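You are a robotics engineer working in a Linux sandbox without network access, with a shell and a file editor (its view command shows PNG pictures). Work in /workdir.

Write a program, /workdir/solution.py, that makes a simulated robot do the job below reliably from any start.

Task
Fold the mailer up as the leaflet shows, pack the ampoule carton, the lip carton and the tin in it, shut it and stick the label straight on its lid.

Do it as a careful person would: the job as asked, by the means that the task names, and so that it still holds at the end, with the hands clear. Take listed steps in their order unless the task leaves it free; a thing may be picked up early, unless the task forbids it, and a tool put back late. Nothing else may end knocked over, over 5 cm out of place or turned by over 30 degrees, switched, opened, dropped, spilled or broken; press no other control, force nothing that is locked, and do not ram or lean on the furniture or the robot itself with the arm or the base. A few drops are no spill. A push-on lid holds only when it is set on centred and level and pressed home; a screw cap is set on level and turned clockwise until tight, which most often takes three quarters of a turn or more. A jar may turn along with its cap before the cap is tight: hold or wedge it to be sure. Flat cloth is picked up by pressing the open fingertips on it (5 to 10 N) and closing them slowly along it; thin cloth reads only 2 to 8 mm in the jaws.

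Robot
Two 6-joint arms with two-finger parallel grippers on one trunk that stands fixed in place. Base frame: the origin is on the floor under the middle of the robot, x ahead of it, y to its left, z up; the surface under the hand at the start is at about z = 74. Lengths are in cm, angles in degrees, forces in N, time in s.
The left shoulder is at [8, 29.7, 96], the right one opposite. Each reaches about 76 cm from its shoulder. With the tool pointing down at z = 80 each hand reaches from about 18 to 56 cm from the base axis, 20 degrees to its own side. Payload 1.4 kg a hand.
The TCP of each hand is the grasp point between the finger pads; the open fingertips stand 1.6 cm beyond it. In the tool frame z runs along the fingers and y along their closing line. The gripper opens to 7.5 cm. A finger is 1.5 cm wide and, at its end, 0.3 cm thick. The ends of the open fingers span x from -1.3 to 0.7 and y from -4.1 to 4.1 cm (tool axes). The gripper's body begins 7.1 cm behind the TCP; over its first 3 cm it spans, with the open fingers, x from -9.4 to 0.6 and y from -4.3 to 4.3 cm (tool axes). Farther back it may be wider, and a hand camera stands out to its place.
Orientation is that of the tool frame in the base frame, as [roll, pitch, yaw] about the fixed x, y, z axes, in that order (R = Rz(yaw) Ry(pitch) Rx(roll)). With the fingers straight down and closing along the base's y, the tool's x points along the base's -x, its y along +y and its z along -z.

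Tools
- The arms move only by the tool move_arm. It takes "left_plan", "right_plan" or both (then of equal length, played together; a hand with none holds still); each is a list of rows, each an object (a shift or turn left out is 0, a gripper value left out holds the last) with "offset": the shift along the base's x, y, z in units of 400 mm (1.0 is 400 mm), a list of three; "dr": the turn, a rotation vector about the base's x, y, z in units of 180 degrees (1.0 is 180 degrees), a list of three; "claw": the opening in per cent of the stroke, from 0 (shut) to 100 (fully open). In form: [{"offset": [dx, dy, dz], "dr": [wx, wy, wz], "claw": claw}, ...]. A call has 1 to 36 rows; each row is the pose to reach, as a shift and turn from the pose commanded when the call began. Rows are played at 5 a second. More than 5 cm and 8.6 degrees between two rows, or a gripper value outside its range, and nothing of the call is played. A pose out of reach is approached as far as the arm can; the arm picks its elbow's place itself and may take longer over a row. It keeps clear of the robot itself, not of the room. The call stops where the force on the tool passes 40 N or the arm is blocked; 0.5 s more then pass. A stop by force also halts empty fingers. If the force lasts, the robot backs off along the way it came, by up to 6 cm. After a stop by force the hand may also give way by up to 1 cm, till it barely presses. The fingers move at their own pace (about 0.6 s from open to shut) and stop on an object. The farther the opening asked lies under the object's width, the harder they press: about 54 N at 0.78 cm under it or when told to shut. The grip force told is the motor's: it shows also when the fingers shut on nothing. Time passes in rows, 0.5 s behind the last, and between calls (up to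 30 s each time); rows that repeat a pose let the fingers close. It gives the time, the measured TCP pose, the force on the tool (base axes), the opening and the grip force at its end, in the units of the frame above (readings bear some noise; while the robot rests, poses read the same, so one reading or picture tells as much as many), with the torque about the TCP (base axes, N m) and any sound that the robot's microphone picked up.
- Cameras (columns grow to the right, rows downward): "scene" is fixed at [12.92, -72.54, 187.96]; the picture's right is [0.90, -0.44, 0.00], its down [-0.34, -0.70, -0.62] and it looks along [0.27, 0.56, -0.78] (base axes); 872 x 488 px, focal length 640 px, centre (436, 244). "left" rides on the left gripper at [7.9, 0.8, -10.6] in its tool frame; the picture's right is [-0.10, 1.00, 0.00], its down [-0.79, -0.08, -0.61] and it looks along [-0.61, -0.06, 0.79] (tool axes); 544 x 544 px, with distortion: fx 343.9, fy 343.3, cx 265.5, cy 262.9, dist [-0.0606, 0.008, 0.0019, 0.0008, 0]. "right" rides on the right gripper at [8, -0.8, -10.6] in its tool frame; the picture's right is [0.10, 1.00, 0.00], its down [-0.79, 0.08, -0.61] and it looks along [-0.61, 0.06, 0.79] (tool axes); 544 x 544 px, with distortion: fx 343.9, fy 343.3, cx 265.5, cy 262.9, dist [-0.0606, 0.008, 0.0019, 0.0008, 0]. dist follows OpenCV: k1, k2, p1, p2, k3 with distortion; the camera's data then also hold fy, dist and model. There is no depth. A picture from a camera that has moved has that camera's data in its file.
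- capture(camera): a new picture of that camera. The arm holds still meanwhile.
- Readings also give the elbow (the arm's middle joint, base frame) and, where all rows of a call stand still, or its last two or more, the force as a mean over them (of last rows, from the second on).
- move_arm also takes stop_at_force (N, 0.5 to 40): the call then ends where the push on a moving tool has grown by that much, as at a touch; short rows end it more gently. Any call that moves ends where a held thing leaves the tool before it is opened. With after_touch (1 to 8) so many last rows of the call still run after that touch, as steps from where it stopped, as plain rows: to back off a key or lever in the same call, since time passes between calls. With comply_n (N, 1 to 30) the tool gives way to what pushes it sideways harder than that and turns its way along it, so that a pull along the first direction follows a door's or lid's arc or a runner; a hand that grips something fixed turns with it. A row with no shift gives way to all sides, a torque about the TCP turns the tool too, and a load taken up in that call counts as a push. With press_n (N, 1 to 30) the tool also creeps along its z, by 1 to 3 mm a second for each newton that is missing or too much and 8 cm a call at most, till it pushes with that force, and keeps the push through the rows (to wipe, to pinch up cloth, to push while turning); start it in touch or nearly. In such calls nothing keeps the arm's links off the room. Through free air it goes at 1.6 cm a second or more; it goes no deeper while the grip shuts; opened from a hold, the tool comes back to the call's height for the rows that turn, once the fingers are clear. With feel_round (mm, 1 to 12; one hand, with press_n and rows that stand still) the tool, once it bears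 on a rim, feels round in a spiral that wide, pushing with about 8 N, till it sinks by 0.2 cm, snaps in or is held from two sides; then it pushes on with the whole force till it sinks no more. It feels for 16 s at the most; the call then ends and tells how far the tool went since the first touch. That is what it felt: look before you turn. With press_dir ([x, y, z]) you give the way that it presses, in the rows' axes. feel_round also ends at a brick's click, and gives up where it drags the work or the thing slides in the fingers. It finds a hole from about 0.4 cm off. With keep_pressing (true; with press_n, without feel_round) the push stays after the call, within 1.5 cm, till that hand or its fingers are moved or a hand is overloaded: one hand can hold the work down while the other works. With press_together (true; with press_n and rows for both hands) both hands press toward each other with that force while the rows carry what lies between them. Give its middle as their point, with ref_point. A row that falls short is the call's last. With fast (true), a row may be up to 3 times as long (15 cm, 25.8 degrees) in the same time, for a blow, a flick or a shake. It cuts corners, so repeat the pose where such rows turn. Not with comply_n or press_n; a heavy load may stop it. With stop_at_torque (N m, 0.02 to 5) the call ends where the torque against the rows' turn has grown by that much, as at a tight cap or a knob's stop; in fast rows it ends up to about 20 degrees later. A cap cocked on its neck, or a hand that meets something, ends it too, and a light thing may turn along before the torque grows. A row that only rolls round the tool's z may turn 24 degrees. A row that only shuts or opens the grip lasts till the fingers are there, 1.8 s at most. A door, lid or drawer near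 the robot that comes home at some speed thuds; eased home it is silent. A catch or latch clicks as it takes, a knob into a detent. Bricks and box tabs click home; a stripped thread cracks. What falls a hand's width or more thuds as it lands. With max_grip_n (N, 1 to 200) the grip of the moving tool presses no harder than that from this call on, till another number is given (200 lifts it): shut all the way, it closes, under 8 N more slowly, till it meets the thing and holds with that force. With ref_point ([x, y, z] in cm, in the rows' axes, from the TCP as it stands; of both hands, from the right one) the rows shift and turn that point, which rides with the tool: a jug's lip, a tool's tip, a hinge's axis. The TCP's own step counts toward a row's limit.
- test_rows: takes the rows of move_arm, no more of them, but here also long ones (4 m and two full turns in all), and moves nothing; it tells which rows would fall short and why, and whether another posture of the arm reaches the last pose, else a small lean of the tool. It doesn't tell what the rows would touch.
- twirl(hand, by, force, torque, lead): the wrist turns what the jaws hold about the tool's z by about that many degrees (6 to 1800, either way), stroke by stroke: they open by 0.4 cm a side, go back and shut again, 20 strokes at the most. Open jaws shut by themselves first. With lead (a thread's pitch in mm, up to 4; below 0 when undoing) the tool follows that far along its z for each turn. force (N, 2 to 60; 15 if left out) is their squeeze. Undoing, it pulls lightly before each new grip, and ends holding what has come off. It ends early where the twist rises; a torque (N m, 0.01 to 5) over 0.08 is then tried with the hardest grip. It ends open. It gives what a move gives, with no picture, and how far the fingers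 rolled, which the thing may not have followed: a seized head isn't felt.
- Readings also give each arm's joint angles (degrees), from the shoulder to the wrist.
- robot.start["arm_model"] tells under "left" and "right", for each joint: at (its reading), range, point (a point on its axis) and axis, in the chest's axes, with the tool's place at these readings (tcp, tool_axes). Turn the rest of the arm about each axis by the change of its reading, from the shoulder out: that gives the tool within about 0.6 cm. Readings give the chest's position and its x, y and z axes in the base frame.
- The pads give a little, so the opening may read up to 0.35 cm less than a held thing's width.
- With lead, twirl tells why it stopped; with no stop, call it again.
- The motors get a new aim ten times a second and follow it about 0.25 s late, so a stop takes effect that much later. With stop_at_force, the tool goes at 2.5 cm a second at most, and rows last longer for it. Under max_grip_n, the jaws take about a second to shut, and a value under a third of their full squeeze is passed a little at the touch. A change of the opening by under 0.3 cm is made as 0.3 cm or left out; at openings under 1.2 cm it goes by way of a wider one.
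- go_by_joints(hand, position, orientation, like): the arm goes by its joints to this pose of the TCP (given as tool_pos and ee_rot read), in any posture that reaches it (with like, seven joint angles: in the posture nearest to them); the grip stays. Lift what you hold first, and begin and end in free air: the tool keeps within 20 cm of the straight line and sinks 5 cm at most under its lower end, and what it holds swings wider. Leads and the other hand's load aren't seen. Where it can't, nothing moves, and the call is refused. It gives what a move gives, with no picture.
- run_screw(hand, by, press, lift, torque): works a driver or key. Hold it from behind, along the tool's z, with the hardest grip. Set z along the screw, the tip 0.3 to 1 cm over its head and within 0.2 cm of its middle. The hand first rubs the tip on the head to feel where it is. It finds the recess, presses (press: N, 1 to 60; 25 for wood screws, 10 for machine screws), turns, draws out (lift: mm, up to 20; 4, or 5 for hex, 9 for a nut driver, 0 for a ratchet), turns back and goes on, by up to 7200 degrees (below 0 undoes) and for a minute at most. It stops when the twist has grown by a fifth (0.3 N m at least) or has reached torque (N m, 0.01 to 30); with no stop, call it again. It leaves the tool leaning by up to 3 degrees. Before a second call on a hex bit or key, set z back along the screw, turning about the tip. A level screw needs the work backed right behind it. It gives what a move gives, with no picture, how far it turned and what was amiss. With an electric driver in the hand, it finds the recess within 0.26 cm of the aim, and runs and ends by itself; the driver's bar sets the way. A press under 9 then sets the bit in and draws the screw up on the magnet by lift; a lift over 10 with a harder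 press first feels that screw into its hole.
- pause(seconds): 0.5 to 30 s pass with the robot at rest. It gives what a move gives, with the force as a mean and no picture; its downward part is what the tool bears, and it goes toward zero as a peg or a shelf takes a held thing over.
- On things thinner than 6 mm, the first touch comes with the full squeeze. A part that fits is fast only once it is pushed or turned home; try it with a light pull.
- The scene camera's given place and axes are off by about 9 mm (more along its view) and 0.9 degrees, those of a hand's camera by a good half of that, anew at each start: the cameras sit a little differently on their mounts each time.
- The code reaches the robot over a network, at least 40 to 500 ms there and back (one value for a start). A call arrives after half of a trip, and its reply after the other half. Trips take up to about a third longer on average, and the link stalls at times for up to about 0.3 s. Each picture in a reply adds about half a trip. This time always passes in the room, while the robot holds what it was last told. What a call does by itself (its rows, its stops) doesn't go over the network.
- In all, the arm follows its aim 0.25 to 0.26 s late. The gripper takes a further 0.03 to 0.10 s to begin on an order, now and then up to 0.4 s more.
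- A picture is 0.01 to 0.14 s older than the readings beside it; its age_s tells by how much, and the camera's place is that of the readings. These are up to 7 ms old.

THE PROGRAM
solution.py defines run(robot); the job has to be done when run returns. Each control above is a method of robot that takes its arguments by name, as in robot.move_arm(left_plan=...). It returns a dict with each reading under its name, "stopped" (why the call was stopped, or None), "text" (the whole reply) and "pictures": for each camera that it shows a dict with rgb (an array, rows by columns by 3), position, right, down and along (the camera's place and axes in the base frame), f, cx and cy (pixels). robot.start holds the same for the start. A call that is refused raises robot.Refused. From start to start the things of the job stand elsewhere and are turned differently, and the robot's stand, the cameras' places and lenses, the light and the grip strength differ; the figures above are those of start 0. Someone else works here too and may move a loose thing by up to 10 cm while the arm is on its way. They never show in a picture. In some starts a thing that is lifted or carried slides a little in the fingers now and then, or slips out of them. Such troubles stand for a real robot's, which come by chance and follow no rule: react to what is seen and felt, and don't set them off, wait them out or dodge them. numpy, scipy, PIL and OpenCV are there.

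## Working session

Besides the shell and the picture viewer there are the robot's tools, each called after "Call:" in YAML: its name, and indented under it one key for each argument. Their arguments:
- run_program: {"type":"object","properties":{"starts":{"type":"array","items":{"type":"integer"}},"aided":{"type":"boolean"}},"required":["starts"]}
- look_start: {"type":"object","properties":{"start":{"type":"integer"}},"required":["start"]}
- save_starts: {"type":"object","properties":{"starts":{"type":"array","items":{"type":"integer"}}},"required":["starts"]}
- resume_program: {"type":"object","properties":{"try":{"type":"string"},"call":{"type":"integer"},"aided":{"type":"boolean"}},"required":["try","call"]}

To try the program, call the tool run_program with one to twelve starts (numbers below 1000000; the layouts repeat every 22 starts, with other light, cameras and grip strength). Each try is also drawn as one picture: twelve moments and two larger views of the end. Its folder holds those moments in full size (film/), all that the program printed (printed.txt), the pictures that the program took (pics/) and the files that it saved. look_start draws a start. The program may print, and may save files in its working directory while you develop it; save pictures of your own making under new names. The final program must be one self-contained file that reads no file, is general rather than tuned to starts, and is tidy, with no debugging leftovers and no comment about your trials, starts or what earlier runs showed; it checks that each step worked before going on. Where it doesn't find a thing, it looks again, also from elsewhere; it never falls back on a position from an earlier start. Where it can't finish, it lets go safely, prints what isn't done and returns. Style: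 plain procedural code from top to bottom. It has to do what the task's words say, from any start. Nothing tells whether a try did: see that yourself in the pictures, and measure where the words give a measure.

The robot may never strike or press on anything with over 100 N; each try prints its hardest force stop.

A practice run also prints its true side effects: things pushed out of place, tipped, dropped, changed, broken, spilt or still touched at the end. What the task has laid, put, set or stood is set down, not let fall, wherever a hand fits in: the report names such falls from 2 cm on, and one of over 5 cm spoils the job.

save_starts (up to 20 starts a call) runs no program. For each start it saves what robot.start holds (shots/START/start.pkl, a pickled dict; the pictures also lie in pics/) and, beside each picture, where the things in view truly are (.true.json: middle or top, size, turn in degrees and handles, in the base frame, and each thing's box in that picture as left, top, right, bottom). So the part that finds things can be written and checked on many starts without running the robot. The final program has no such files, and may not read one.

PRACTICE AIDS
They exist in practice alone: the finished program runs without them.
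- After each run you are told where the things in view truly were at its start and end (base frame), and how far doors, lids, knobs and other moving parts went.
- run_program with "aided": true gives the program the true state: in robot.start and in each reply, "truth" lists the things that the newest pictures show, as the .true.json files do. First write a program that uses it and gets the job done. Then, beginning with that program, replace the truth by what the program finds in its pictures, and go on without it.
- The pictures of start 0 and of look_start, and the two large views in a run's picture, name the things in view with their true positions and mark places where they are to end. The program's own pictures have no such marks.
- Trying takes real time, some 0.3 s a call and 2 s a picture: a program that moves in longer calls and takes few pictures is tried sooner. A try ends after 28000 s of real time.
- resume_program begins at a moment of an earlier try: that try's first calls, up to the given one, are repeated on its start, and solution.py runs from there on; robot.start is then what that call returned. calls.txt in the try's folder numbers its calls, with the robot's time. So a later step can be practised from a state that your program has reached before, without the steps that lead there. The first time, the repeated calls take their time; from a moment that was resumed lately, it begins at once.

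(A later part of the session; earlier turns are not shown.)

```bash
cd /workdir && cat src/30_vision.py; for s in 124 125 126 127 128 129 130 131 132 134 135; do echo "-- $s"; grep -E 'PRINT' runs/087_start$s/log.txt | grep -v 'left wing'; done
```

```text
# ---------------------------------------------------------------- pictures

# The table's colour, as the logarithms of red and of blue over green.
WOOD = np.array([0.15, -0.37])
FINGER_END = np.array([(-1.2, 0, -0.95), (-0.6, 0, 0), (0.5, 0, 0), (0.5, 0.3, 0), (0.5, 0.62, -1.3)])


def smoothed(image, sigma):
    return cv2.GaussianBlur(image, (0, 0), sigma)


def disc(radius):
    return cv2.getStructuringElement(cv2.MORPH_ELLIPSE, (2 * radius + 1,) * 2)


def view_of(hand, data):
    """A hand camera's picture without distortion, with its pixels sorted by colour."""
    given, wanted = (np.array([[data['f'], 0, data['cx']], [0, fy, data['cy']], [0, 0, 1]])
                     for fy in (data['fy'], data['f']))
    rgb = smoothed(cv2.undistort(data['rgb'], given, np.array(data['dist']), None, wanted).astype(np.float32), 1.2) + 2
    axes = Rotation.from_matrix(np.column_stack([data['right'], data['down'], data['along']])).as_matrix()
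    view = SimpleNamespace(hand=hand, rgb=rgb, bright=rgb.max(2), read={side: reading(side) for side in HANDS},
                           f=data['f'], centre=np.array([data['cx'], data['cy']]),
                           given=np.array(data['position']), given_axes=axes)
    lit, chroma = view.bright > 35, np.log(rgb[..., ::2] / rgb[..., 1:2])
    wood = (view.bright > 55) & (length(chroma - WOOD) < 0.2)
    if wood.mean() > 0.1:
        S.cast[hand] = np.median(chroma[wood], 0) - WOOD
    warm, cool = (chroma - S.cast[hand]).transpose(2, 0, 1)
    view.colours = {'card': lit & (warm + cool > 0.15) & (warm > 0.17) & (warm < 0.85),
                    'wood': (view.bright > 45) & (warm + cool < -0.07) & (cool < -0.2) & (warm > 0.05),
                    'white': (view.bright > 90) & (abs(warm) < 0.17) & (abs(cool + 0.04) < 0.18),
                    'grey': (warm < 0.17) & (cool > -0.17),
                    'ampoule carton': lit & (cool - warm > 0.3) & (cool > 0.12),
                    'lip carton': lit & (warm > 0.65) & (cool > -0.15),
                    'tin': lit & (warm < -0.12) & (cool < -0.2)}
    place_camera(view)
    add_card_marks(view)
    return view


def place_camera(view):
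    """Corrects the camera's given place by all that is known of the arm's error."""
    read = view.read[view.hand]
    view.tips = as_true(view.hand, read)
    turn = view.tips.R @ read.R.T
    view.eye = view.tips.p + turn @ (view.given - read.p) + view.tips.R @ S.mount[view.hand], turn @ view.given_axes


def eye_of(view, error):
    """The camera's place and axes if the fingertips are shifted and turned by this much more."""
    turn = turned(error[3:6])
    return view.tips.p + error[:3] + turn @ (view.eye[0] - view.tips.p), turn @ view.eye[1]


def rays_of(view, eye, pixels):
    return np.c_[(pixels - view.centre) / view.f, np.ones(len(pixels))] @ eye[1].T


def projected(view, eye, points):
    """Pixels and depths."""
    local = (points - eye[0]) @ eye[1]
    return view.centre + view.f * local[:, :2] / np.maximum(local[:, 2:], 0.5), local[:, 2]


def on_level(view, pixels, height):
    rays = rays_of(view, view.eye, pixels)
    return view.eye[0] + rays * (TABLE + height - view.eye[0][2]) / np.minimum(rays[:, 2:], -0.02)


def in_sight(view, pixels):
    """Which of these pixels lie in the picture and surely do not show the robot."""
    rays = rays_of(view, view.eye, pixels)
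    rays /= length(rays)[:, None]
    clear = ((pixels > 3) & (pixels < np.array(view.bright.shape[::-1]) - 4)).all(1)
    for hand, read in view.read.items():
        centres, radii = arm_balls(hand, joints_of(hand, [read]), [read.gap], S.error[hand])
        centres, radii = centres[0] - view.eye[0], radii + (0.55 if hand == view.hand else 1.2)
        apart = length(centres) > radii + 0.3
        clear &= (rays @ centres[apart].T < np.sqrt(length(centres[apart]) ** 2 - radii[apart] ** 2)).all(1)
    return clear


def at_pixels(image, pixels):
    columns, rows = np.clip(np.round(pixels).astype(int), 0, np.array(image.shape[1::-1]) - 1).T
    return image[rows, columns]


def mount_error(view):
    """How far a hand's camera sits from its given place, in tool axes, from the outline of the open fingertips."""
    tips, eye = view.tips, view.eye
    points, normals = [], []
    for side in (-1, 1):
        corners = tips.p + (FINGER_END * (1, side, 1) + side * tips.gap / 2 * Y) @ tips.R.T
        pixels = projected(view, eye, corners)[0]
        for k in range(len(corners) - 1):
            normal = (pixels[k + 1] - pixels[k])[::-1] * (1, -1)
            points += [*np.linspace(corners[k], corners[k + 1], 8)[1:-1]]
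            normals += [normal / length(normal) * np.sign(normal @ (pixels[k] - pixels.mean(0)))] * 6
    shade, best = np.log(view.bright), np.zeros(3)
    for step in (0.09, 0.02):
        shifts = best + step * np.array([*product(range(-14, 15), range(-14, 15), range(-16, 17, 2))]) @ eye[1].T
        pixels = projected(view, eye, (points - shifts[:, None]).reshape(-1, 3))[0].reshape(len(shifts), -1, 2)
        outer, inner = (cv2.remap(shade, np.float32(pixels + side * np.array(normals)), None, cv2.INTER_LINEAR)
                        for side in (2, -2))
        contrast = np.minimum((np.exp(outer - inner) - 1) / (np.exp(outer - inner) + 1), 0.9)
        best, found = shifts[contrast.mean(1).argmax()], contrast[contrast.mean(1).argmax()]
    return S.mount[view.hand] + best @ tips.R if np.percentile(found, 15) > 0.15 else None


def without_print(view):
    """The card in a picture, without the small patches of its colour that lie on white, as on the leaflet."""
    card = view.colours['card']
    count, labels = cv2.connectedComponents(card.astype(np.uint8))
    around = cv2.dilate(labels.astype(np.float32), disc(5)).astype(int)
    area, white, wood = (np.bincount(around[mask], minlength=count)
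                         for mask in (card, view.colours['white'], view.colours['wood']))
    return card & ((white <= wood) | (area > 0.3 * area.max()))[labels]


def add_card_marks(view):
    """Adds the card's edges (pixels and outward normals) and a grid of pixels that show card or bare table."""
    pink = smoothed(view.rgb @ np.float32([1, -2, 1]), 0.8)
    scale = 125 / np.maximum(cv2.dilate(pink, disc(4)), 14)
    slopes = [cv2.Sobel(pink, cv2.CV_32F, *order) * scale for order in ((1, 0), (0, 1))]
    edges = cv2.Canny(*(slope.astype(np.int16) for slope in slopes), 60, 110, L2gradient=True)
    pixels = np.argwhere(edges)[::2, ::-1].astype(float)
    normals = -np.column_stack([at_pixels(slope, pixels) for slope in slopes])
    normals /= length(normals)[:, None]
    card = without_print(view)
    keep = at_pixels(card, pixels - 2 * normals) & at_pixels(card, pixels - 4 * normals) & in_sight(view, pixels)
    pixels, normals = pixels[keep], normals[keep]
    both = at_pixels(card, pixels + 3 * normals) & at_pixels(card, pixels + 6 * normals)
    view.edges, view.normals = np.vstack([pixels, pixels[both]]), np.vstack([normals, -normals[both]])
    grid = np.mgrid[4:card.shape[1]:8, 4:card.shape[0]:8].reshape(2, -1).T.astype(float)
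    grid = grid[(at_pixels(card, grid) | at_pixels(view.colours['wood'], grid)) & in_sight(view, grid)]
    view.grid, view.on_card = grid, at_pixels(card, grid)


# ---------------------------------------------------------------- fitting the mailer to a picture

NAMES = list(PANELS)
CELL, CORNER = 0.05, np.array([-26, -14])


def flat_map():
    """The flat blank as a map that holds the number of the panel at each place, or -1."""
    image = np.full((900, 1040), -1, np.int16)
    for number, outline in [*enumerate(panel.outline for panel in PANELS.values()), *((-1, slot) for slot in SLOTS)]:
        cv2.fillPoly(image, [np.round(8 * (outline - CORNER) / CELL).astype(np.int32)], number, shift=3)
    return image


FLAT_MAP = flat_map()


def panel_at(points):
    return at_pixels(FLAT_MAP, (points - CORNER) / CELL)


def rim_samples():
    """Points round the panels: panel, place, direction along the rim, and the panel beyond if it is a hinge."""
    rows = []
    for outline in [panel.outline for panel in PANELS.values()] + SLOTS:
        for a, b in zip(outline, np.roll(outline, -1, 0)):
            count = int(np.ceil(length(b - a) / 0.3))
            points = a + np.outer((np.arange(count) + 0.5) / count, b - a)
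            for along in ((b - a) / length(b - a), (a - b) / length(b - a)):
                left = 0.09 * np.array([-along[1], along[0]])
                rows += [(inside, *p, *along, beyond)
                         for p, inside, beyond in zip(points, panel_at(points + left), panel_at(points - left))
                         if inside >= 0 and inside != beyond]
    rows = np.unique(np.round(rows, 3), axis=0)
    return SimpleNamespace(panel=rows[:, 0].astype(int), place=rows[:, 1:3], along=rows[:, 3:5],
                           beyond=rows[:, 5].astype(int))


def hangs_on(name, root):
    return name == root or name is not None and hangs_on(PANELS[name].parent, root)


RIM = rim_samples()
CARRIED_BY = np.array([[hangs_on(name, root) for root in NAMES[1:]] for name in NAMES])
HINGES = np.array([[(*panel.hinge, 0), np.cross(panel.runs, Z)] for panel in PANELS.values()])


def posed(state, origin):
    """The panels' axes and origins, and the camera's place in each panel's frame.

    A state is the camera's error, the mailer's pose and its folds.
    """
    frames = panel_frames(dict(zip(NAMES[1:], state[9:])))
    axes = about(Z, state[8]) @ np.array([frames[name][0] for name in NAMES])
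    origins = placed(state[6:9], [frames[name][1] for name in NAMES])
    return axes, origins, np.einsum('pij,pi->pj', axes, origin - origins)


def first_hit(axes, seen_from, rays):
    """After how many of its lengths each ray meets the card."""
    local = rays @ axes
    rise = np.where(abs(local[..., 2]) < 1e-6, 1e-6, local[..., 2])
    reach = (np.sign(seen_from[:, 2:]) * CARD / 2 - seen_from[:, 2:]) / rise
    met = panel_at((seen_from[:, None, :2] + reach[..., None] * local[..., :2]).reshape(-1, 2)).reshape(reach.shape)
    return np.where((met == np.arange(len(NAMES))[:, None]) & (reach > 0), reach, np.inf).min(0)


def visible_rim(view, state):
    """The edges that the camera should see: pixels, outward normals, and how far they move outward with the state."""
    eye = eye_of(view, state)
    axes, origins, seen_from = posed(state, eye[0])
    face = np.sign(seen_from[:, 2])
    points = np.einsum('nij,nj->ni', axes[RIM.panel], np.c_[RIM.place, face[RIM.panel] * CARD / 2]) + origins[RIM.panel]
    pixels, depth = projected(view, eye, points)
    fold = state[8 + np.maximum(RIM.panel, RIM.beyond)]
    keep = (RIM.beyond < 0) | (abs(fold) > 25) & ((face[RIM.panel] * fold < 0) | (face[RIM.beyond] * fold < 0))
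    keep &= (depth > 1.5) & (abs(pixels - view.centre) < 1.15 * view.centre).all(1)
    keep[keep] = first_hit(axes, seen_from, points[keep] - eye[0]) > 1 - 0.4 / depth[keep]
    points, pixels, depth, panel = points[keep], pixels[keep], depth[keep], RIM.panel[keep]
    along = np.einsum('nij,nj->ni', axes[panel, :, :2], RIM.along[keep])
    outward = face[panel, None] * np.cross(along, eye[0] - points)
    normals = outward @ eye[1][:, :2]
    slope = outward * (view.f / depth / length(normals))[:, None]

    def turning(pivots):
        return np.radians(np.cross(points - pivots, slope))
    hinge_points, hinge_axes = np.einsum('pij,pkj->kpi', axes, HINGES)[:, 1:]
    folding = np.einsum('pni,pi->np', turning((hinge_points + origins[1:])[:, None]), hinge_axes) * CARRIED_BY[panel]
    moves = np.c_[-slope, -turning(view.tips.p + state[:3]), slope[:, :2], turning(origins[0])[:, 2], folding]
    return pixels, normals / length(normals)[:, None], moves


def matched(view, state, scale):
    """For each edge seen: how far it lies outside its partner on the model, its weight, and the partner's moves."""
    pixels, normals, moves = visible_rim(view, state)
    if len(pixels) == 0 or len(view.edges) == 0:
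        return np.zeros(0), np.zeros(0), np.zeros((0, len(state)))
    reach = 2.5 * scale + 6
    distance, partner = cKDTree(np.c_[pixels, reach * normals]).query(np.c_[view.edges, reach * view.normals])
    misses = ((view.edges - pixels[partner]) * normals[partner]).sum(1)
    return misses, 1 / (1 + (misses / scale) ** 2 + (distance / reach) ** 4) ** 2, moves[partner]


def stray_share(view, state):
    """The card that is seen outside the model and the table that is seen inside it, as a share of the card seen."""
    eye = eye_of(view, state)
    axes, _, seen_from = posed(state, eye[0])
    covered = np.isfinite(first_hit(axes, seen_from, rays_of(view, eye, view.grid)))
    return (covered != view.on_card).sum() / max(view.on_card.sum(), 1)


def fitted(view, start, doubt, scales=(32, 32, 22, 16, 11, 8, 6, 4, 3, 2, 2)):
    """Moves the model's edges onto the picture's, from coarse to fine. Doubts are covariances."""
    state, held = start.copy(), np.linalg.inv(doubt)
    for scale in scales:
        misses, weights, moves = matched(view, state, scale)
        pull = moves.T * weights / (3 * scale) ** 2
        information = pull @ moves + held
        state += np.linalg.solve(information, pull @ misses + held @ (start - state))
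    share, stray = weights.sum() / max(len(weights), 60), stray_share(view, state)
    return SimpleNamespace(state=state, doubt=np.linalg.inv(information), share=share, stray=stray, merit=share - stray)
-- 124
PRINT Trying again, as the front wall did not come off the table.
PRINT Trying again, as the mailer is not as expected.
PRINT Trying again, as the tabs of the left wall did not click home.
PRINT Trying again, as the tabs of the left wall did not click home.
PRINT Trying again, as the mailer is not as expected.
-- 125
PRINT Trying again, as the mailer is not as expected.
-- 126
PRINT Trying again, as the left hand missed the side wall.
-- 127
PRINT Trying again, as the left hand missed the tin.
PRINT Trying again, as the left hand missed the side wall.
-- 128
PRINT Trying again, as a hand was stopped on its way.
PRINT Trying again, as the left hand missed the side wall.
-- 129
PRINT Trying again, as the right inner wall did not come off the table.
PRINT Trying again, as a hand was stopped on its way.
PRINT Trying again, as the right hand finds no posture for its work.
-- 130
PRINT Trying again, as the left hand missed the side wall.
-- 131
-- 132
PRINT Trying again, as the left hand missed the side wall.
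-- 134
-- 135
```

```bash
cd /workdir && cat src/35_look.py; sed -n 1,30p runs/087_start133/log.txt | cut -c1-200
```

```text
# ---------------------------------------------------------------- following the mailer

# What is estimated together: the errors of both arms and the mailer's pose. S.doubt is its covariance.
PARTS = {'left': slice(0, 12), 'right': slice(12, 24), 'mailer': slice(24, 27)}
ARM_SPREAD = np.array([0.8, 0.8, 1.2, 3.5, 2, 3.5, 1.1, 0.8, 0.5, 0.6, 0.7, 0.4])
POSTURE_SPREAD = np.array([0.1, 0.1, 0.1, 0.22, 0.22, 0.22, 0, 0, 0])
STILL, NUDGED, SHOVED, MOVED = (0.12, 0.12, 0.3), (1, 1, 4), (2.5, 2.5, 9), (8, 8, 25)


def picture(hand):
    return view_of(hand, S.robot.capture(camera=hand)['pictures'][hand])


def bearing(hand, read):
    """How the error of fingertips that read like this, and the mailer's pose, depend on what is estimated."""
    q, tips = joints_of(hand, [read]), as_true(hand, read)
    p, R = tip_poses(hand, q + 0.01 * np.eye(6), S.error[hand])
    slopes = np.zeros((9, 27))
    slopes[:6, PARTS[hand]] = np.c_[np.c_[p - tips.p, turn_between(tips.R, R)].T / 0.01, np.eye(6)]
    slopes[6:, PARTS['mailer']] = np.eye(3)
    return slopes


def first_doubt():
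    """The joints may be off by degrees, but the resting fingertips only by millimetres."""
    doubt = np.diag(np.r_[ARM_SPREAD, ARM_SPREAD, MOVED] ** 2)
    slopes = np.vstack([bearing(hand, reading(hand))[:3] for hand in HANDS])
    return doubt - doubt @ slopes.T @ np.linalg.solve(slopes @ doubt @ slopes.T + 0.35 ** 2 * np.eye(6), slopes @ doubt)


def best_fit(view, poses, guesses, spread):
    """Fits the mailer from each of these poses, and then from each guess at a fold."""
    place_camera(view)
    fit = SimpleNamespace(view=view, slopes=bearing(view.hand, view.read[view.hand]),
                          all_doubt=S.doubt + np.diag(np.r_[np.zeros(24), spread] ** 2))
    fit.prior = fit.slopes @ fit.all_doubt @ fit.slopes.T + np.diag(POSTURE_SPREAD ** 2)
    doubt = np.diag(np.r_[np.zeros(9), [14 if name in guesses else 3 for name in NAMES[1:]]] ** 2)
    doubt[:9, :9] = fit.prior

    def tried(pose, folds, **options):
        result = fitted(view, np.r_[np.zeros(6), pose, [folds[name] for name in NAMES[1:]]], doubt, **options)
        return result.merit, pose, folds, result
    folds = {**S.folds, **{name: angles[0] for name, angles in guesses.items()}}
    if len(poses) > 3:
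        rough = sorted((tried(pose, folds, scales=(45, 32, 22, 14, 9)) for pose in poses), key=lambda t: -t[0])
        poses = [result.state[6:9] for *_, result in rough[:3]]
    best = max((tried(pose, folds) for pose in poses), key=lambda t: t[0])
    for name, angles in guesses.items():
        rival = max([best] + [tried(best[1], {**best[2], name: angle}) for angle in angles[1:]], key=lambda t: t[0])
        best = rival if rival[0] > best[0] + 0.012 else best
    vars(fit).update(vars(best[3]), pose=best[1], guessed=list(guesses))
    return fit


def learn(fit):
    """Takes a fit over into the estimates, if it explains its picture."""
    if fit.stray > 0.2 or fit.share < (0.3 if fit.stray > 0.05 else 0.15):
        return False
    gain = fit.all_doubt @ fit.slopes.T @ np.linalg.inv(fit.prior)
    change = gain @ (fit.state[:9] - np.r_[np.zeros(6), fit.pose])
    S.doubt = fit.all_doubt - gain @ (fit.prior - fit.doubt[:9, :9]) @ gain.T
    S.mailer = np.r_[fit.state[6:8], wrap(fit.state[8] + 90) - 90]
    for hand in HANDS:
        aim = as_read(hand, S.aim[hand])
        S.error[hand] = S.error[hand] + change[PARTS[hand]]
        S.aim[hand] = as_true(hand, aim)
    for name, angle, variance in zip(NAMES[1:], fit.state[9:], np.diag(fit.doubt)[9:]):
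        if name in fit.guessed or variance < 2:
            S.folds[name] = angle
    place_camera(fit.view)
    return True


def look(hand, guesses=None, spread=NUDGED):
    """Takes a picture and brings the mailer's pose and folds up to date.

    Guesses are angles that folds may have; the first holds unless the picture speaks for another.
    A picture that shows little of the mailer need only agree with what is known.
    """
    view = picture(hand)
    for allowed in (spread, SHOVED):
        fit = best_fit(view, [S.mailer], guesses or {}, allowed)
        if learn(fit) or not guesses and fit.stray < 0.08 and len(view.edges) > 40:
            return view
    raise Failed('the mailer is not as expected')


# ---------------------------------------------------------------- finding the other things

# Length, width and height, in the order of packing.
GOODS = {'ampoule carton': (11.5, 5.2, 1.6), 'lip carton': (8.5, 4.6, 1.6), 'tin': (5.6, 5.6, 1.7)}
TRAY_FLOOR = 0.4
LABEL_HALF = np.array([3.0, 4.0])


def block(long, wide, low, high):
    return np.array([*product((-long / 2, long / 2), (-wide / 2, wide / 2), (low, high))])


LABEL_CORNERS, FEEDER_CORNERS = block(*2 * LABEL_HALF, -0.005, 0.005), block(12, 10.5, 0, FEEDER_TOP)
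# How far ahead of its own middle the feeder holds the label out.
LABEL_FED = 4.3


def patches(mask, least=150, thinnest=1):
    """The outlines of the patches in a mask, largest first."""
    mask = cv2.morphologyEx(cv2.morphologyEx(mask.astype(np.uint8), cv2.MORPH_OPEN, disc(1)), cv2.MORPH_CLOSE, disc(4))
    cv2.drawContours(mask, cv2.findContours(mask, cv2.RETR_EXTERNAL, cv2.CHAIN_APPROX_NONE)[0], -1, 1, cv2.FILLED)
    mask = cv2.morphologyEx(mask, cv2.MORPH_OPEN, disc(thinnest))
    contours = cv2.findContours(mask, cv2.RETR_EXTERNAL, cv2.CHAIN_APPROX_NONE)[0]
    contours = sorted(contours, key=cv2.contourArea, reverse=True)
    return [contour[:, 0].astype(float) for contour in contours if cv2.contourArea(contour) > least]


def outside_of(corners, pixels):
    """How many pixels each of these lies outside the convex hull of the corners."""
    hull = corners[cv2.convexHull(np.float32(corners), returnPoints=False)[:, 0]]
    normals = (np.roll(hull, -1, 0) - hull)[:, ::-1] * (1, -1)
    normals /= np.maximum(length(normals), 1e-9)[:, None]
    return (pixels @ normals.T - (hull * normals).sum(1)).max(1) + 0.5


def own_outline(view, patch):
    """The points of a patch's outline that may be a convex body's own, not those of print, glare or what hides it."""
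    return patch[(outside_of(patch, patch) > -2) & in_sight(view, patch)]


def misses_of(view, corners, pixels):
    """How many pixels each of these lies off a convex body's outline. The body's sides may be too dark to tell."""
    shown = projected(view, view.eye, corners)[0]
    return np.maximum(outside_of(shown, pixels), 0) + np.minimum(outside_of(shown[1::2], pixels), 0)


def fitted_body(view, corners, patch):
    """The pose on the table of a convex body with this outline, and the share of a whole outline that bears it out.

    The corners are listed in pairs: one of the underside, and the one above it.
    """
    pixels, place = own_outline(view, patch), on_level(view, patch.mean(0)[None], corners[1, 2])[0]
    if len(pixels) < 30:
        return None, 0
    slack = max(2.2, 0.2 * view.f / length(place - view.eye[0]))

    def misses(pose):
        return misses_of(view, placed(pose, corners), pixels) * 2.2 / slack
    fits = [least_squares(misses, (*place[:2], yaw), x_scale=(1, 1, 10), loss='soft_l1', max_nfev=20)
            for yaw in (0, 45, 90, 135)]
    rough = min(fits, key=lambda fit: fit.cost).x
    pose = least_squares(misses, rough, x_scale=(1, 1, 10), loss='cauchy', max_nfev=20).x
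    whole = cv2.arcLength(cv2.convexHull(np.float32(projected(view, view.eye, placed(pose, corners))[0])), True)
    return pose, ((abs(misses(pose)) < 2.2).sum() - (misses(pose) > 5).sum()) / (0.9 * whole)


def find_label(views):
    """The label is a white rectangle at the feeder's height, with the dark feeder round it. It faces the robot."""
    found = [(0.35, None)]
    inside = [*product((-2, 0, 2), (0, 2, 3), [FEEDER_TOP])]
    around = [*product((-4.3, 4.3), (1, 3, 5.5), [FEEDER_TOP])]
    for view, (least, thinnest) in product(views, ((90, 6), (125, 9), (160, 9))):
        for patch in patches(view.colours['white'] & (view.bright > least), 600, thinnest)[:5]:
            pose, share = fitted_body(view, LABEL_CORNERS + FEEDER_TOP * Z, patch)
            if share > 0.35 and length(pose[:2] - shoulder('right')[:2]) < 64:
                pose[2] = wrap(pose[2] + 90, 180) - 90
                light, dark = (np.median(at_pixels(view.bright, projected(view, view.eye, placed(pose, spots))[0]))
                               for spots in (inside, around))
                if dark < 0.6 * light:
                    found.append((share, pose))
    pose = max(found, key=lambda pair: pair[0])[1]
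    if pose is not None:
        S.places['label'] = pose
        if 'feeder' not in S.places or length(S.places['feeder'][:2] - pose[:2]) > 6.5:
            S.places['feeder'] = np.r_[placed(pose, (0, LABEL_FED, 0))[:2], pose[2]]
    return pose is not None


def find_feeder(view):
    """The feeder is the grey block under the label."""
    rows, columns = np.array(view.bright.shape) // 4
    seen = in_sight(view, 4.0 * np.argwhere(np.ones((rows, columns)))[:, ::-1] + 1.5).reshape(rows, columns)
    middle = projected(view, view.eye, placed(S.places['label'], [FEEDER_TOP * Z]))[0]
    for patch in patches(view.colours['grey'] * cv2.resize(np.uint8(seen), view.bright.shape[::-1]), 3000, 5):
        if outside_of(patch, middle)[0] < 0:
            pose, share = fitted_body(view, FEEDER_CORNERS, patch)
            if share > 0.4:
                S.places['feeder'] = np.r_[pose[:2], wrap(pose[2] + 90, 180) - 90]
                return True
    return False


def body_of(name, level):
    long, wide, high = GOODS[name]
    if long > wide:
        return block(long, wide, level, level + high)
    return np.array([(*np.multiply(cos_sin(angle), wide / 2), z)
                     for angle in range(0, 360, 15) for z in (level, level + high)])


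def find_good(views, name, level=TRAY_FLOOR):
    """The pose of one of the goods, told by its colour, or None. Glare may part it in two."""
    found = [(None, 0.4)]
    for view in views:
        parts = patches(view.colours[name])[:2]
        found += [fitted_body(view, body_of(name, level), patch)
                  for patch in parts + [np.vstack(parts) for _ in parts[1:]]]
    return max(found, key=lambda pair: pair[1])[0]


# ---------------------------------------------------------------- looking over the table

# The table as a grid of square centimetres.
TABLE_CELLS = np.stack(np.meshgrid(np.arange(10, 100), np.arange(-70, 70), [TABLE]), -1)[:, :, 0]
# Where the hands look from: place of the right hand, and its lean, forward tilt, yaw and spin.
LOOKOUTS = [((33, -33, 26), (0, 6, 0, 0)), ((32, -15, 26), (15, 5, 10, 0)), ((36, -15, 22), (15, 0, 0, 90))]
FURTHER_LOOKOUTS = [((36, -46, 26), (0, 12, 0, 0)), ((36, -22, 30), (-15, 22, 0, 0))]


def map_table(views):
    """Finds the table's front edge, the places where something stands on it, and the room round them."""
    cells = TABLE_CELLS.reshape(-1, 3)
    free, taken = np.zeros((2, len(cells)))
    for view in views:
        pixels, depth = projected(view, view.eye, cells)
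        seen = in_sight(view, pixels) & (depth > 5)
        axes, _, seen_from = posed(np.r_[np.zeros(6), S.mailer, [S.folds[name] for name in NAMES[1:]]], view.eye[0])
        hidden = np.isfinite(first_hit(axes, seen_from, cells - view.eye[0]))
        wood = at_pixels(view.colours['wood'], pixels)
        free += seen & wood
        taken += seen & ~wood & ~hidden
    free, taken = (image.reshape(TABLE_CELLS.shape[:2]) for image in (free, taken))
    ahead = TABLE_CELLS[0, :, 0]
    bare = (free > 3 * taken)[25:-25].sum(0) > 0.6 * (free + taken > 0)[25:-25].sum(0) + 5
    S.edge = ahead[bare.argmax()]
    clutter = np.uint8((taken > 4 * free) & (ahead > S.edge + 1))
    clutter = cv2.morphologyEx(clutter, cv2.MORPH_OPEN, np.ones((3, 3), np.uint8))
    S.clutter = TABLE_CELLS[clutter > 0]
    outside, inside = (cv2.distanceTransform(image, cv2.DIST_L2, 5) for image in (1 - clutter, clutter))
    S.room = outside - inside - 0.5 + clutter


def room_at(points):
    return at_pixels(S.room, points[:, :2] - TABLE_CELLS[0, 0, :2])


def search_poses(view):
    """Poses round the middle of the card in a picture, in all turns."""
    height = mailer_points(S.folds)[:, 2].mean() - TABLE
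    points = on_level(view, view.grid[view.on_card], height)
    middle = np.average(points, 0, length(points - view.eye[0]) ** 3)
    own = (mailer_points(S.folds).mean(0) - placed(S.mailer, np.zeros(3))) @ about(Z, S.mailer[2])
    return [np.r_[(middle - about(Z, yaw) @ own)[:2], yaw] for yaw in range(0, 360, 15)]


def look_from(lookouts):
    views = []
    for (x, y, z), posture in lookouts:
        arrive({hand: at(hand, (-y, x, z), tool(*posture), FULL_GAP * (hand not in S.held), pose=(0, 0, -90))
                for hand in HANDS})
        views += [picture(hand) for hand in HANDS]
    return views


def find_mailer(views, unsure=()):
    """Searches these views for the mailer, and for the angles of unsure folds. Tells whether it was found.

    The view that shows the most of it comes first, and also has the last word on those folds.
    """
    found, views = False, sorted(views, key=lambda view: len(view.edges))
    for view in views[-1:] + views if unsure else views[::-1]:
        place_camera(view)
        if len(view.edges) > 150:
            guesses = {name: (S.folds[name], *range(-30 if 'ear' in name else 0, 121, 30)) for name in unsure}
            fit = best_fit(view, [S.mailer], guesses, STILL if found else MOVED)
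            if not found and fit.merit < 0.55:
                fit = max(fit, best_fit(view, search_poses(view), guesses, MOVED), key=lambda fit: fit.merit)
            found |= learn(fit)
    return found


def survey():
    """Looks over the table from several places. This also tells how far the hands and their cameras are off."""
    S.views = []
    for lookouts in (LOOKOUTS, FURTHER_LOOKOUTS):
        S.views += look_from(lookouts)
        for hand in HANDS:
            if not S.mount[hand].any():
                errors = [mount_error(view) for view in S.views if view.hand == hand]
                errors = [error for error in errors if error is not None]
                S.mount[hand] = np.median(errors, 0) if errors else S.mount[hand]
        found = find_mailer(S.views, S.unsure)
        for view in S.views:
            place_camera(view)
        if found and (find_label([view for view in S.views if view.hand == 'right']) or 'label' in S.places):
            return map_table(S.views)
    raise Failed('the label is not to be seen' if found else 'the mailer is not to be seen')
#3 cap l 40.7,-3.7,-99 t0 
#4 cap r 40.7,-3.7,-99 t0 
#7 cap l 40.7,-3.7,-99 t0 
#8 cap r 40.7,-3.7,-99 t0 
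#11 cap l 40.7,-3.7,-99 t0 
#12 cap r 40.7,-3.7,-99 t0 
   fit l ok sh 0.77 st 0.02 n671 cam 0.1 0.8 M 40.0 -3.9 260 (d -0.7 -0.2 -1.5)
   fit l ok sh 0.77 st 0.01 n651 cam 0.1 0.4 M 40.2 -3.8 -100 (d -0.5 -0.1 -1.1)
   fit l ok sh 0.78 st 0.01 n391 cam 0.2 1.2 M 40.3 -3.5 -99 (d -0.4 0.2 0.2)
   label False None [ 47.  -42.6 -90. ]
#15 cap l 40.7,-3.7,-99 t0 
#16 cap r 40.7,-3.7,-99 t0 
#19 cap l 40.7,-3.7,-99 t0 
#20 cap r 40.7,-3.7,-99 t0 
   fit l ok sh 0.77 st 0.02 n671 cam 0.0 0.1 M 40.4 -3.7 -99 (d -0.3 0.0 0.1)
   fit l ok sh 0.77 st 0.01 n651 cam 0.0 0.1 M 40.4 -3.6 -99 (d -0.3 0.1 0.1)
   fit l ok sh 0.74 st 0.02 n497 cam 0.1 0.4 M 40.4 -3.5 -99 (d -0.3 0.2 0.2)
   fit l BAD sh 0.30 st 0.52 n463 cam 0.1 0.2 M 40.4 -3.4 -99 (d -0.3 0.3 0.3)
   fit l ok sh 0.79 st 0.01 n391 cam 0.0 0.1 M 40.4 -3.5 -99 (d -0.3 0.2 0.3)
   label False None [ 47.  -42.6 -90. ]
PRINT Trying again, as the label is not to be seen.
#21 back_off l tip 24.4 -8.4 30.0 err -0.0 0.0 -0.0 F -0 1 2 g7.49 | 40.7,-3.7,-99 t0 
#21 back_off r tip 19.0 -1.7 30.0 err 0.0 0.0 -0.0 F -0 0 -0 g7.49 | 40.7,-3.7,-99 t0 
#24 cap l 40.7,-3.7,-99 t0 
#25 cap r 40.7,-3.7,-99 t0 
#28 cap l 40.7,-3.7,-99 t0 
#29 cap r 40.7,-3.7,-99 t0 
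#32 cap l 40.7,-3.7,-99 t0 
#33 cap r 40.7,-3.7,-99 t0 
   fit l ok sh 0.76 st 0.02 n660 cam 0.0 0.1 M 40.3 -3.7 -99 (d -0.4 -0.0 0.1)
```

```bash
cd /workdir && cat dev/pic.py; python3 dev/pic.py 087_start133 0 4 9 14; cat dev/aid.py | head -150
```

```text
#!/usr/bin/env python3
"""pic.py run call call ... -> v/a.png"""
import sys,glob,pickle
from PIL import Image, ImageDraw
d=sorted(glob.glob('/workdir/runs/'+sys.argv[1]))[-1]
L=pickle.load(open(d+'/looks.pkl','rb'))
fs=sorted(glob.glob(d+'/pics/*.png'))
fs=[f for f in fs if not f.split('/')[-1].startswith('000_')][-len(L):]
want=[int(a) for a in sys.argv[2:]]
sel=[(l['call'],f) for l,f in zip(L,fs) if l['call'] in want]
n=min(len(sel),3) if len(sel)!=4 else 2
o=Image.new('RGB',(544*n,544*((len(sel)+n-1)//n)))
for i,(c,f) in enumerate(sel):
    im=Image.open(f).convert('RGB'); ImageDraw.Draw(im).text((4,4),str(c)+' '+f.split('/')[-1],fill=(255,255,0)); o.paste(im,(544*(i%n),544*(i//n)))
o.save('/workdir/v/a.png'); print(len(L),len(fs),[c for c,f in sel])
40 40 [4]


# ================================================================ development aids
import builtins, pickle, json, base64, sys, time
np.set_printoptions(precision=2, suppress=True, linewidth=200)
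T = {}; QS = []
DRY = __name__ == '__main__'
def log(*a):
    if DRY: builtins.print(*a)
    else:
        with open('log.txt', 'a') as f: builtins.print(*a, file=f)
def note(r):
    for t in r.get('truth') or []: T[t['name']] = t
def short(n): return ''.join(w[0] if w not in ('wing', 'top') else w[0].upper() for w in n.split())
def angles(r):
    d = {t['name'].replace('mailer ', ''): t for t in r.get('truth') or []}
    m = d.get('mailer')
    return (f"{m['centre'][0]},{m['centre'][1]},{m['yaw']:.0f} t{m.get('tilt')} " if m else '') + ' '.join(short(n) + ':%.0f' % t['now'] for n, t in sorted(d.items()) if 'now' in t and abs(t['now']) > 1.5)
class Spy:
    def __init__(self, robot): self.r = robot; self.start = robot.start; self.n = 0; self.Refused = robot.Refused; self.looks = []
    def move_arm(self, **kw):
        r = self.r.move_arm(**kw); self.n += 1; note(r)
        extra = [l for l in r['text'].split('\n') if l and not l.startswith(('left_', 'right_', 'left joints allow', 'right joints allow', 'time_s', 'chest', 'truth', 'stops so'))]
        if extra or r['stopped']: log('   TEXT', (r['stopped'] or '')[:170], [e[:150] for e in extra if not e.startswith('stopped')], r['left_ft_force'], r['right_ft_force'])
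        return r
    def capture(self, camera):
        r = self.r.capture(camera=camera); self.n += 1; note(r)
        if VERBOSE: log(f'#{self.n + BASE} cap {camera[0]}', angles(r))
        self.looks.append(dict(call=self.n + BASE, camera=camera, truth=dict(T), fresh=[t['name'] for t in r.get('truth') or []], state=state(('room', 'clutter')), reply={k: v for k, v in S.reply.items() if k not in ('pictures', 'truth')}))
        if not DRY: pickle.dump(self.looks, open('looks.pkl', 'wb'))
        return r
    def __getattr__(self, k): return getattr(self.r, k)
def state(skip=()): return pickle.loads(pickle.dumps({k: (v if k not in ('aim', 'sent') else {h: tuple(w) for h, w in v.items()}) for k, v in vars(S).items() if k not in ('robot', 'reply', 'views', 'held', 'taken_along', *skip)} | {'held': {h: tuple(w) for h, w in S.held.items()}}))
def checkpoint(name):
    log(f'== {name} t={S.reply["time_s"]}')
    if not DRY: pickle.dump((S.robot.n + BASE, state(), T), open(f'cp_{name}.pkl', 'wb'))
def why(arm, cloud, other):
    c = arm.centres[:arm.real]; d, i = cloud.query(c); d = d - arm.radii; r, b = np.unravel_index(d.argmin(), d.shape)
    loc = (cloud.data[i[r, b]] - placed(S.mailer, np.zeros(3))) @ about(Z, S.mailer[2])
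    out = 'cloud %.1f ball %d row %d/%d at %s' % (d.min(), b, r, arm.real, loc.round(0))
    out += ' table %.1f' % (c[..., 2] - TABLE - arm.radii)[:, :len(ARM_BALLS)].min()
    out += ' beam %.1f' % (np.hypot(np.maximum(arm.centres[:, 5:, 0] - BEAM[0], 0), np.maximum(arm.centres[:, 5:, 2] - BEAM[1], 0)) - arm.radii[5:]).min()
    if other is not None: out += ' arm %.1f' % min((length(arm.centres[:, :, None] - o[None, None]) - arm.radii[:, None] - other.radii).min() for o in other.centres)
    return out
_move, _choose = move, choose
def move(plans, *a, **k):
    ok = _move(plans, *a, **k)
    f = sys._getframe(1); names = []
    while f and len(names) < 2:
        if f.f_code.co_name not in ('stroke', 'grip', 'together'): names.append(f'{f.f_code.co_name}:{f.f_lineno}')
        f = f.f_back
    if VERBOSE and not DRY and (VERBOSE > 1 or not names[0].startswith(('travel', 'let_go')) or not ok):
        B = about(Z, S.mailer[2])
        for h, w in list(plans.items())[:1 if names[0].startswith(('lead_round', 'pinch_fold')) else 2]:
            f1 = lambda v: ' '.join('%.1f' % x for x in v)
            log(f'#{S.robot.n + BASE} {names[0].split(":")[0]} {h[0]} tip {f1(tip_on_mailer(h))} err {f1((as_true(h, reading(h)).p - w[-1].p) @ B * (OUTWARD[h], 1, 1))} F {" ".join("%.0f" % x for x in np.array(S.reply[h + "_ft_force"]) @ B * (OUTWARD[h], 1, 1))} g{S.reply[h + "_finger_gap"]} |', angles(S.reply))
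    return ok
def choose(hand, make, cloud, other, **choices):
    t = time.time(); c = _choose(hand, make, cloud, other, **choices); ways = make(**c); arm = swept(hand, ways)
    cost = trouble(hand, ways, cloud, other)
    if cost > 3 or (DRY and '-v' in sys.argv):
        log('  choose', sys._getframe(1).f_code.co_name, hand[0], {k: (v if np.ndim(v) < 2 else [i for i, x in enumerate(choices[k]) if x is v][0]) for k, v in c.items()},
            'cost %.1f margin %.0f q3 %.0f strain %.0f room %.1f (%.1fs)' % (cost, limit_margin(arm.q), arm.q[:, 2].min(), arm.strain, room_for(arm, cloud, other).min(), time.time() - t), why(arm, cloud, other) if room_for(arm, cloud, other).min() < 1 else '')
    return c
_stroke = stroke
def stroke(hand, ways, *a, **k):
    if sys._getframe(1).f_code.co_name == 'travel':
        arm = swept(hand, [S.aim[hand]._replace(push=np.zeros(3)), *ways]); room = room_for(arm, obstacles(), standing(OTHER[hand])).min()
        if room < 1: log('  TRAVEL', hand, sys._getframe(2).f_code.co_name, 'room %.1f margin %.0f' % (room, limit_margin(arm.q)), why(arm, obstacles(), standing(OTHER[hand])))
    return _stroke(hand, ways, *a, **k)
def pose_of(t): return np.array([t['centre'][0], t['centre'][1], t['yaw']])
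def true_folds(): return {**({'front wall': 0} if DRY else {}), **{n[7:].replace('lid wing', 'wing'): t['now'] for n, t in T.items() if 'now' in t and n.startswith('mailer ')}}
_learn = learn
def learn(fit):
    ok = _learn(fit); tf = true_folds(); st = dict(zip(NAMES[1:], fit.state[9:]))
    line = '   fit %s %s sh %.2f st %.2f n%d cam %.1f %.1f' % (fit.view.hand[0], 'ok' if ok else 'BAD', fit.share, fit.stray, len(fit.view.edges), length(fit.state[:3]), length(fit.state[3:6]))
    line += ' M %.1f %.1f %.0f' % tuple(fit.state[6:9])
    if 'mailer' in T: d = fit.state[6:9] - pose_of(T['mailer']); line += ' (d %.1f %.1f %.1f)' % (d[0], d[1], wrap(d[2]))
    line += ''.join(' %s:%.0f%s' % (short(n), st[n], '/%.0f' % tf[n] if n in tf else '') for n in st if n in fit.guessed or abs(st[n] - tf.get(n, st[n])) > 12)
    if VERBOSE or not ok: log(line)
    return ok
_sighting, _find_label, _in_hand, _plan_taking, _plan_laying, _taking = sighting, find_label, label_in_hand, plan_taking, plan_laying, label_taking_ways
def sighting(views, name):
    r = _sighting(views, name); t = T.get(name)
    log('   sight', name, len(views), r, (pose_of(t), t['centre'][2]) if t else '', 'in %.1f' % inside_by(name, r[0]) if r else ''); return r
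def find_label(views):
    r = _find_label(views); log('   label', r, S.places.get('label'), pose_of(T['label']) if 'label' in T else ''); return r
def label_in_hand(view, hold):
    r = _in_hand(view, hold); log('   in hand', hold, r and np.array(r), T.get('label')); return r
def plan_taking(*a):
    r = _plan_taking(*a); hand = r[0]; ways = taking_ways(hand, *a, *r[1:])
    log('  plan', a[0], r, 'take %.1f' % trouble(hand, ways, obstacles(without=['clutter']), None), 'lay', np.array(_plan_laying(hand, a[0], r[1]))); return r
_drag, _make_room = drag, make_room
def drag(target):
    log('  drag', S.mailer, '->', target, 'room', np.array([blank_room(p) for p in np.linspace(S.mailer, target, 5)])); return _drag(target)
_plan_drag = plan_drag
def plan_drag(pair, target):
    t = time.process_time(); r = _plan_drag(pair, target); log('    plan', pair[:, :2].ravel(), target, '%.1f' % r[0], [list(p.values()) for p in r[2].values()], '%.0f s' % (time.process_time() - t)); return r
def make_room(unfit, *later, strokes=()):
    t = time.process_time(); m = S.mailer; _make_room(unfit, *later, strokes=strokes)
    if strokes: log('  room', unfit.__name__, m, '->', S.mailer, 'unfit %.1f (%.0f s)' % (unfit(S.mailer), time.process_time() - t))
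class Dry:
    Refused = RuntimeError
    def __init__(self, start):
        self.start = pickle.load(open(f'/workdir/shots/{start}/start.pkl', 'rb')); self.time = 0; self.pics = 0
        self.start['truth'] = sum((json.load(open(f'/workdir/shots/{start}/pics/000_{c}.true.json'))['things'] for c in ('scene', 'left', 'right')), [])
        self.s = {k: v for k, v in self.start.items() if k != 'truth'}; self.s['text'] = ''
    def move_arm(self, **kw):
        for h in HANDS:
            for r in kw.get(h + '_plan', [])[-1:]:
                self.s[h + '_tool_pos'] = np.array(self.s[h + '_tool_pos']) + 40 * np.array(r['offset'])
                self.s[h + '_ee_rot'] = Rotation.from_matrix(turned(180 * np.array(r['dr'])) @ Rotation.from_euler('xyz', self.s[h + '_ee_rot'], degrees=True).as_matrix()).as_euler('xyz', degrees=True)
                self.s[h + '_finger_gap'] = r['claw'] * 0.075; n = len(kw[h + '_plan'])
        self.s['time_s'] = round(self.s['time_s'] + 0.8 + 0.2 * n, 1)
        return dict(self.s)
    def capture(self, camera): return dict(self.s)
def begin(robot):
    global BASE
    _set_up(robot); S.robot = Spy(robot); note(robot.start); S.done = []
    if RESUME:
        BASE, st, t = pickle.loads(base64.b64decode(RESUME[min(RESUME, key=lambda t: abs(t - robot.start['time_s']))])); T.update(t)
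        for k, v in st.items(): setattr(S, k, v if k not in ('aim', 'sent') else {h: Way(*w) for h, w in v.items()})
        S.held = {h: Hold(*w) if len(w) == 4 else w for h, w in S.held.items()}; S.views = []
        if not DRY: note(robot.start)
        else:
            for h, w in S.sent.items(): robot.s.update({h + '_tool_pos': w.p - FINGERTIP * w.R[:, 2], h + '_ee_rot': Rotation.from_matrix(w.R).as_euler('xyz', degrees=True)})
_set_up, set_up = set_up, begin
def print(*a):
    log('PRINT', *a)
    if not DRY: builtins.print(*a)
    else:
        if 'straight in its' in a[0]: return
        import traceback; traceback.print_exc(limit=-6) if sys.exc_info()[0] else None; raise SystemExit
def tracked(f):
    def g(*a, **k):
        name = '_'.join([f.__name__] + [x for x in a if isinstance(x, str)]).replace(' ', '_')
        if DRY and ('-v' in sys.argv or 'slide' in name or 'front_ear_right' in name): log('>', name, S.mailer, a if 'slide' in name else '')
        if not DRY and sys._getframe(1).f_code.co_name.endswith('_next'): checkpoint('%03d_%s' % (S.robot.n + BASE, name))
        if name == STOP: raise Stop
        return f(*a, **k)
    return g
class Stop(Exception): pass
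STOP = None
for n in 'fold_front_wall fold_front_ear lift_side_flap fold_back_ear build_left_wall build_right_wall slide_box take_good lay_good fold_lid_flaps shut_lid take_label lay_label press_label lay_straight'.split(): globals()[n] = tracked(globals()[n])
if DRY:
    def look(hand, guesses=None, spread=None):
        S.robot.looks.append(0); S.folds.update({n: a[0 if n in LID_PARTS else -1] for n, a in (guesses or {}).items()}); return SimpleNamespace(colours={'white': 0}) if S.label_laid else 'look'
    def picture(hand): S.robot.looks.append(0)
    def find_mailer(views, unsure=()): return True
    def tip_on_mailer(hand): return (S.aim[hand].p - placed(S.mailer, np.zeros(3))) @ about(Z, S.mailer[2]) * (OUTWARD[hand], 1, 1)
```

```bash
cd /workdir && python3 dev/pic.py 087_start133 4 8 12 16 20 19; ls dev
```

```text
40 40 [4, 8, 12, 16, 19, 20]
aid.py
all.py
base.py
box.py
coll.py
coll0.py
e2.py
e3.py
e_lift.py
ed.py
exp.py
faults.py
goods_check.py
jumps.py
kin.py
lay.py
lg
lidmap.py
mk
p1.py
p2.py
p3.py
p4.py
pic.py
probe2.py
probes.py
pry.py
reach.py
rollmap.py
rollmap2.py
s1.py
seat.py
sheet.py
side.py
t1.py
t10.py
t11.py
t2.py
t3.py
t4.py
t5.py
t6.py
t7.py
t8.py
t9.py
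t_dr.py
t_faults.py
t_feeder.py
t_fw.py
t_fw2.py
t_fw3.py
t_lab.py
t_lab2.py
t_lid.py
t_ls.py
t_ls2.py
t_ls3.py
t_map.py
truthlook.py
views.py
vis.py
wrap.py
```

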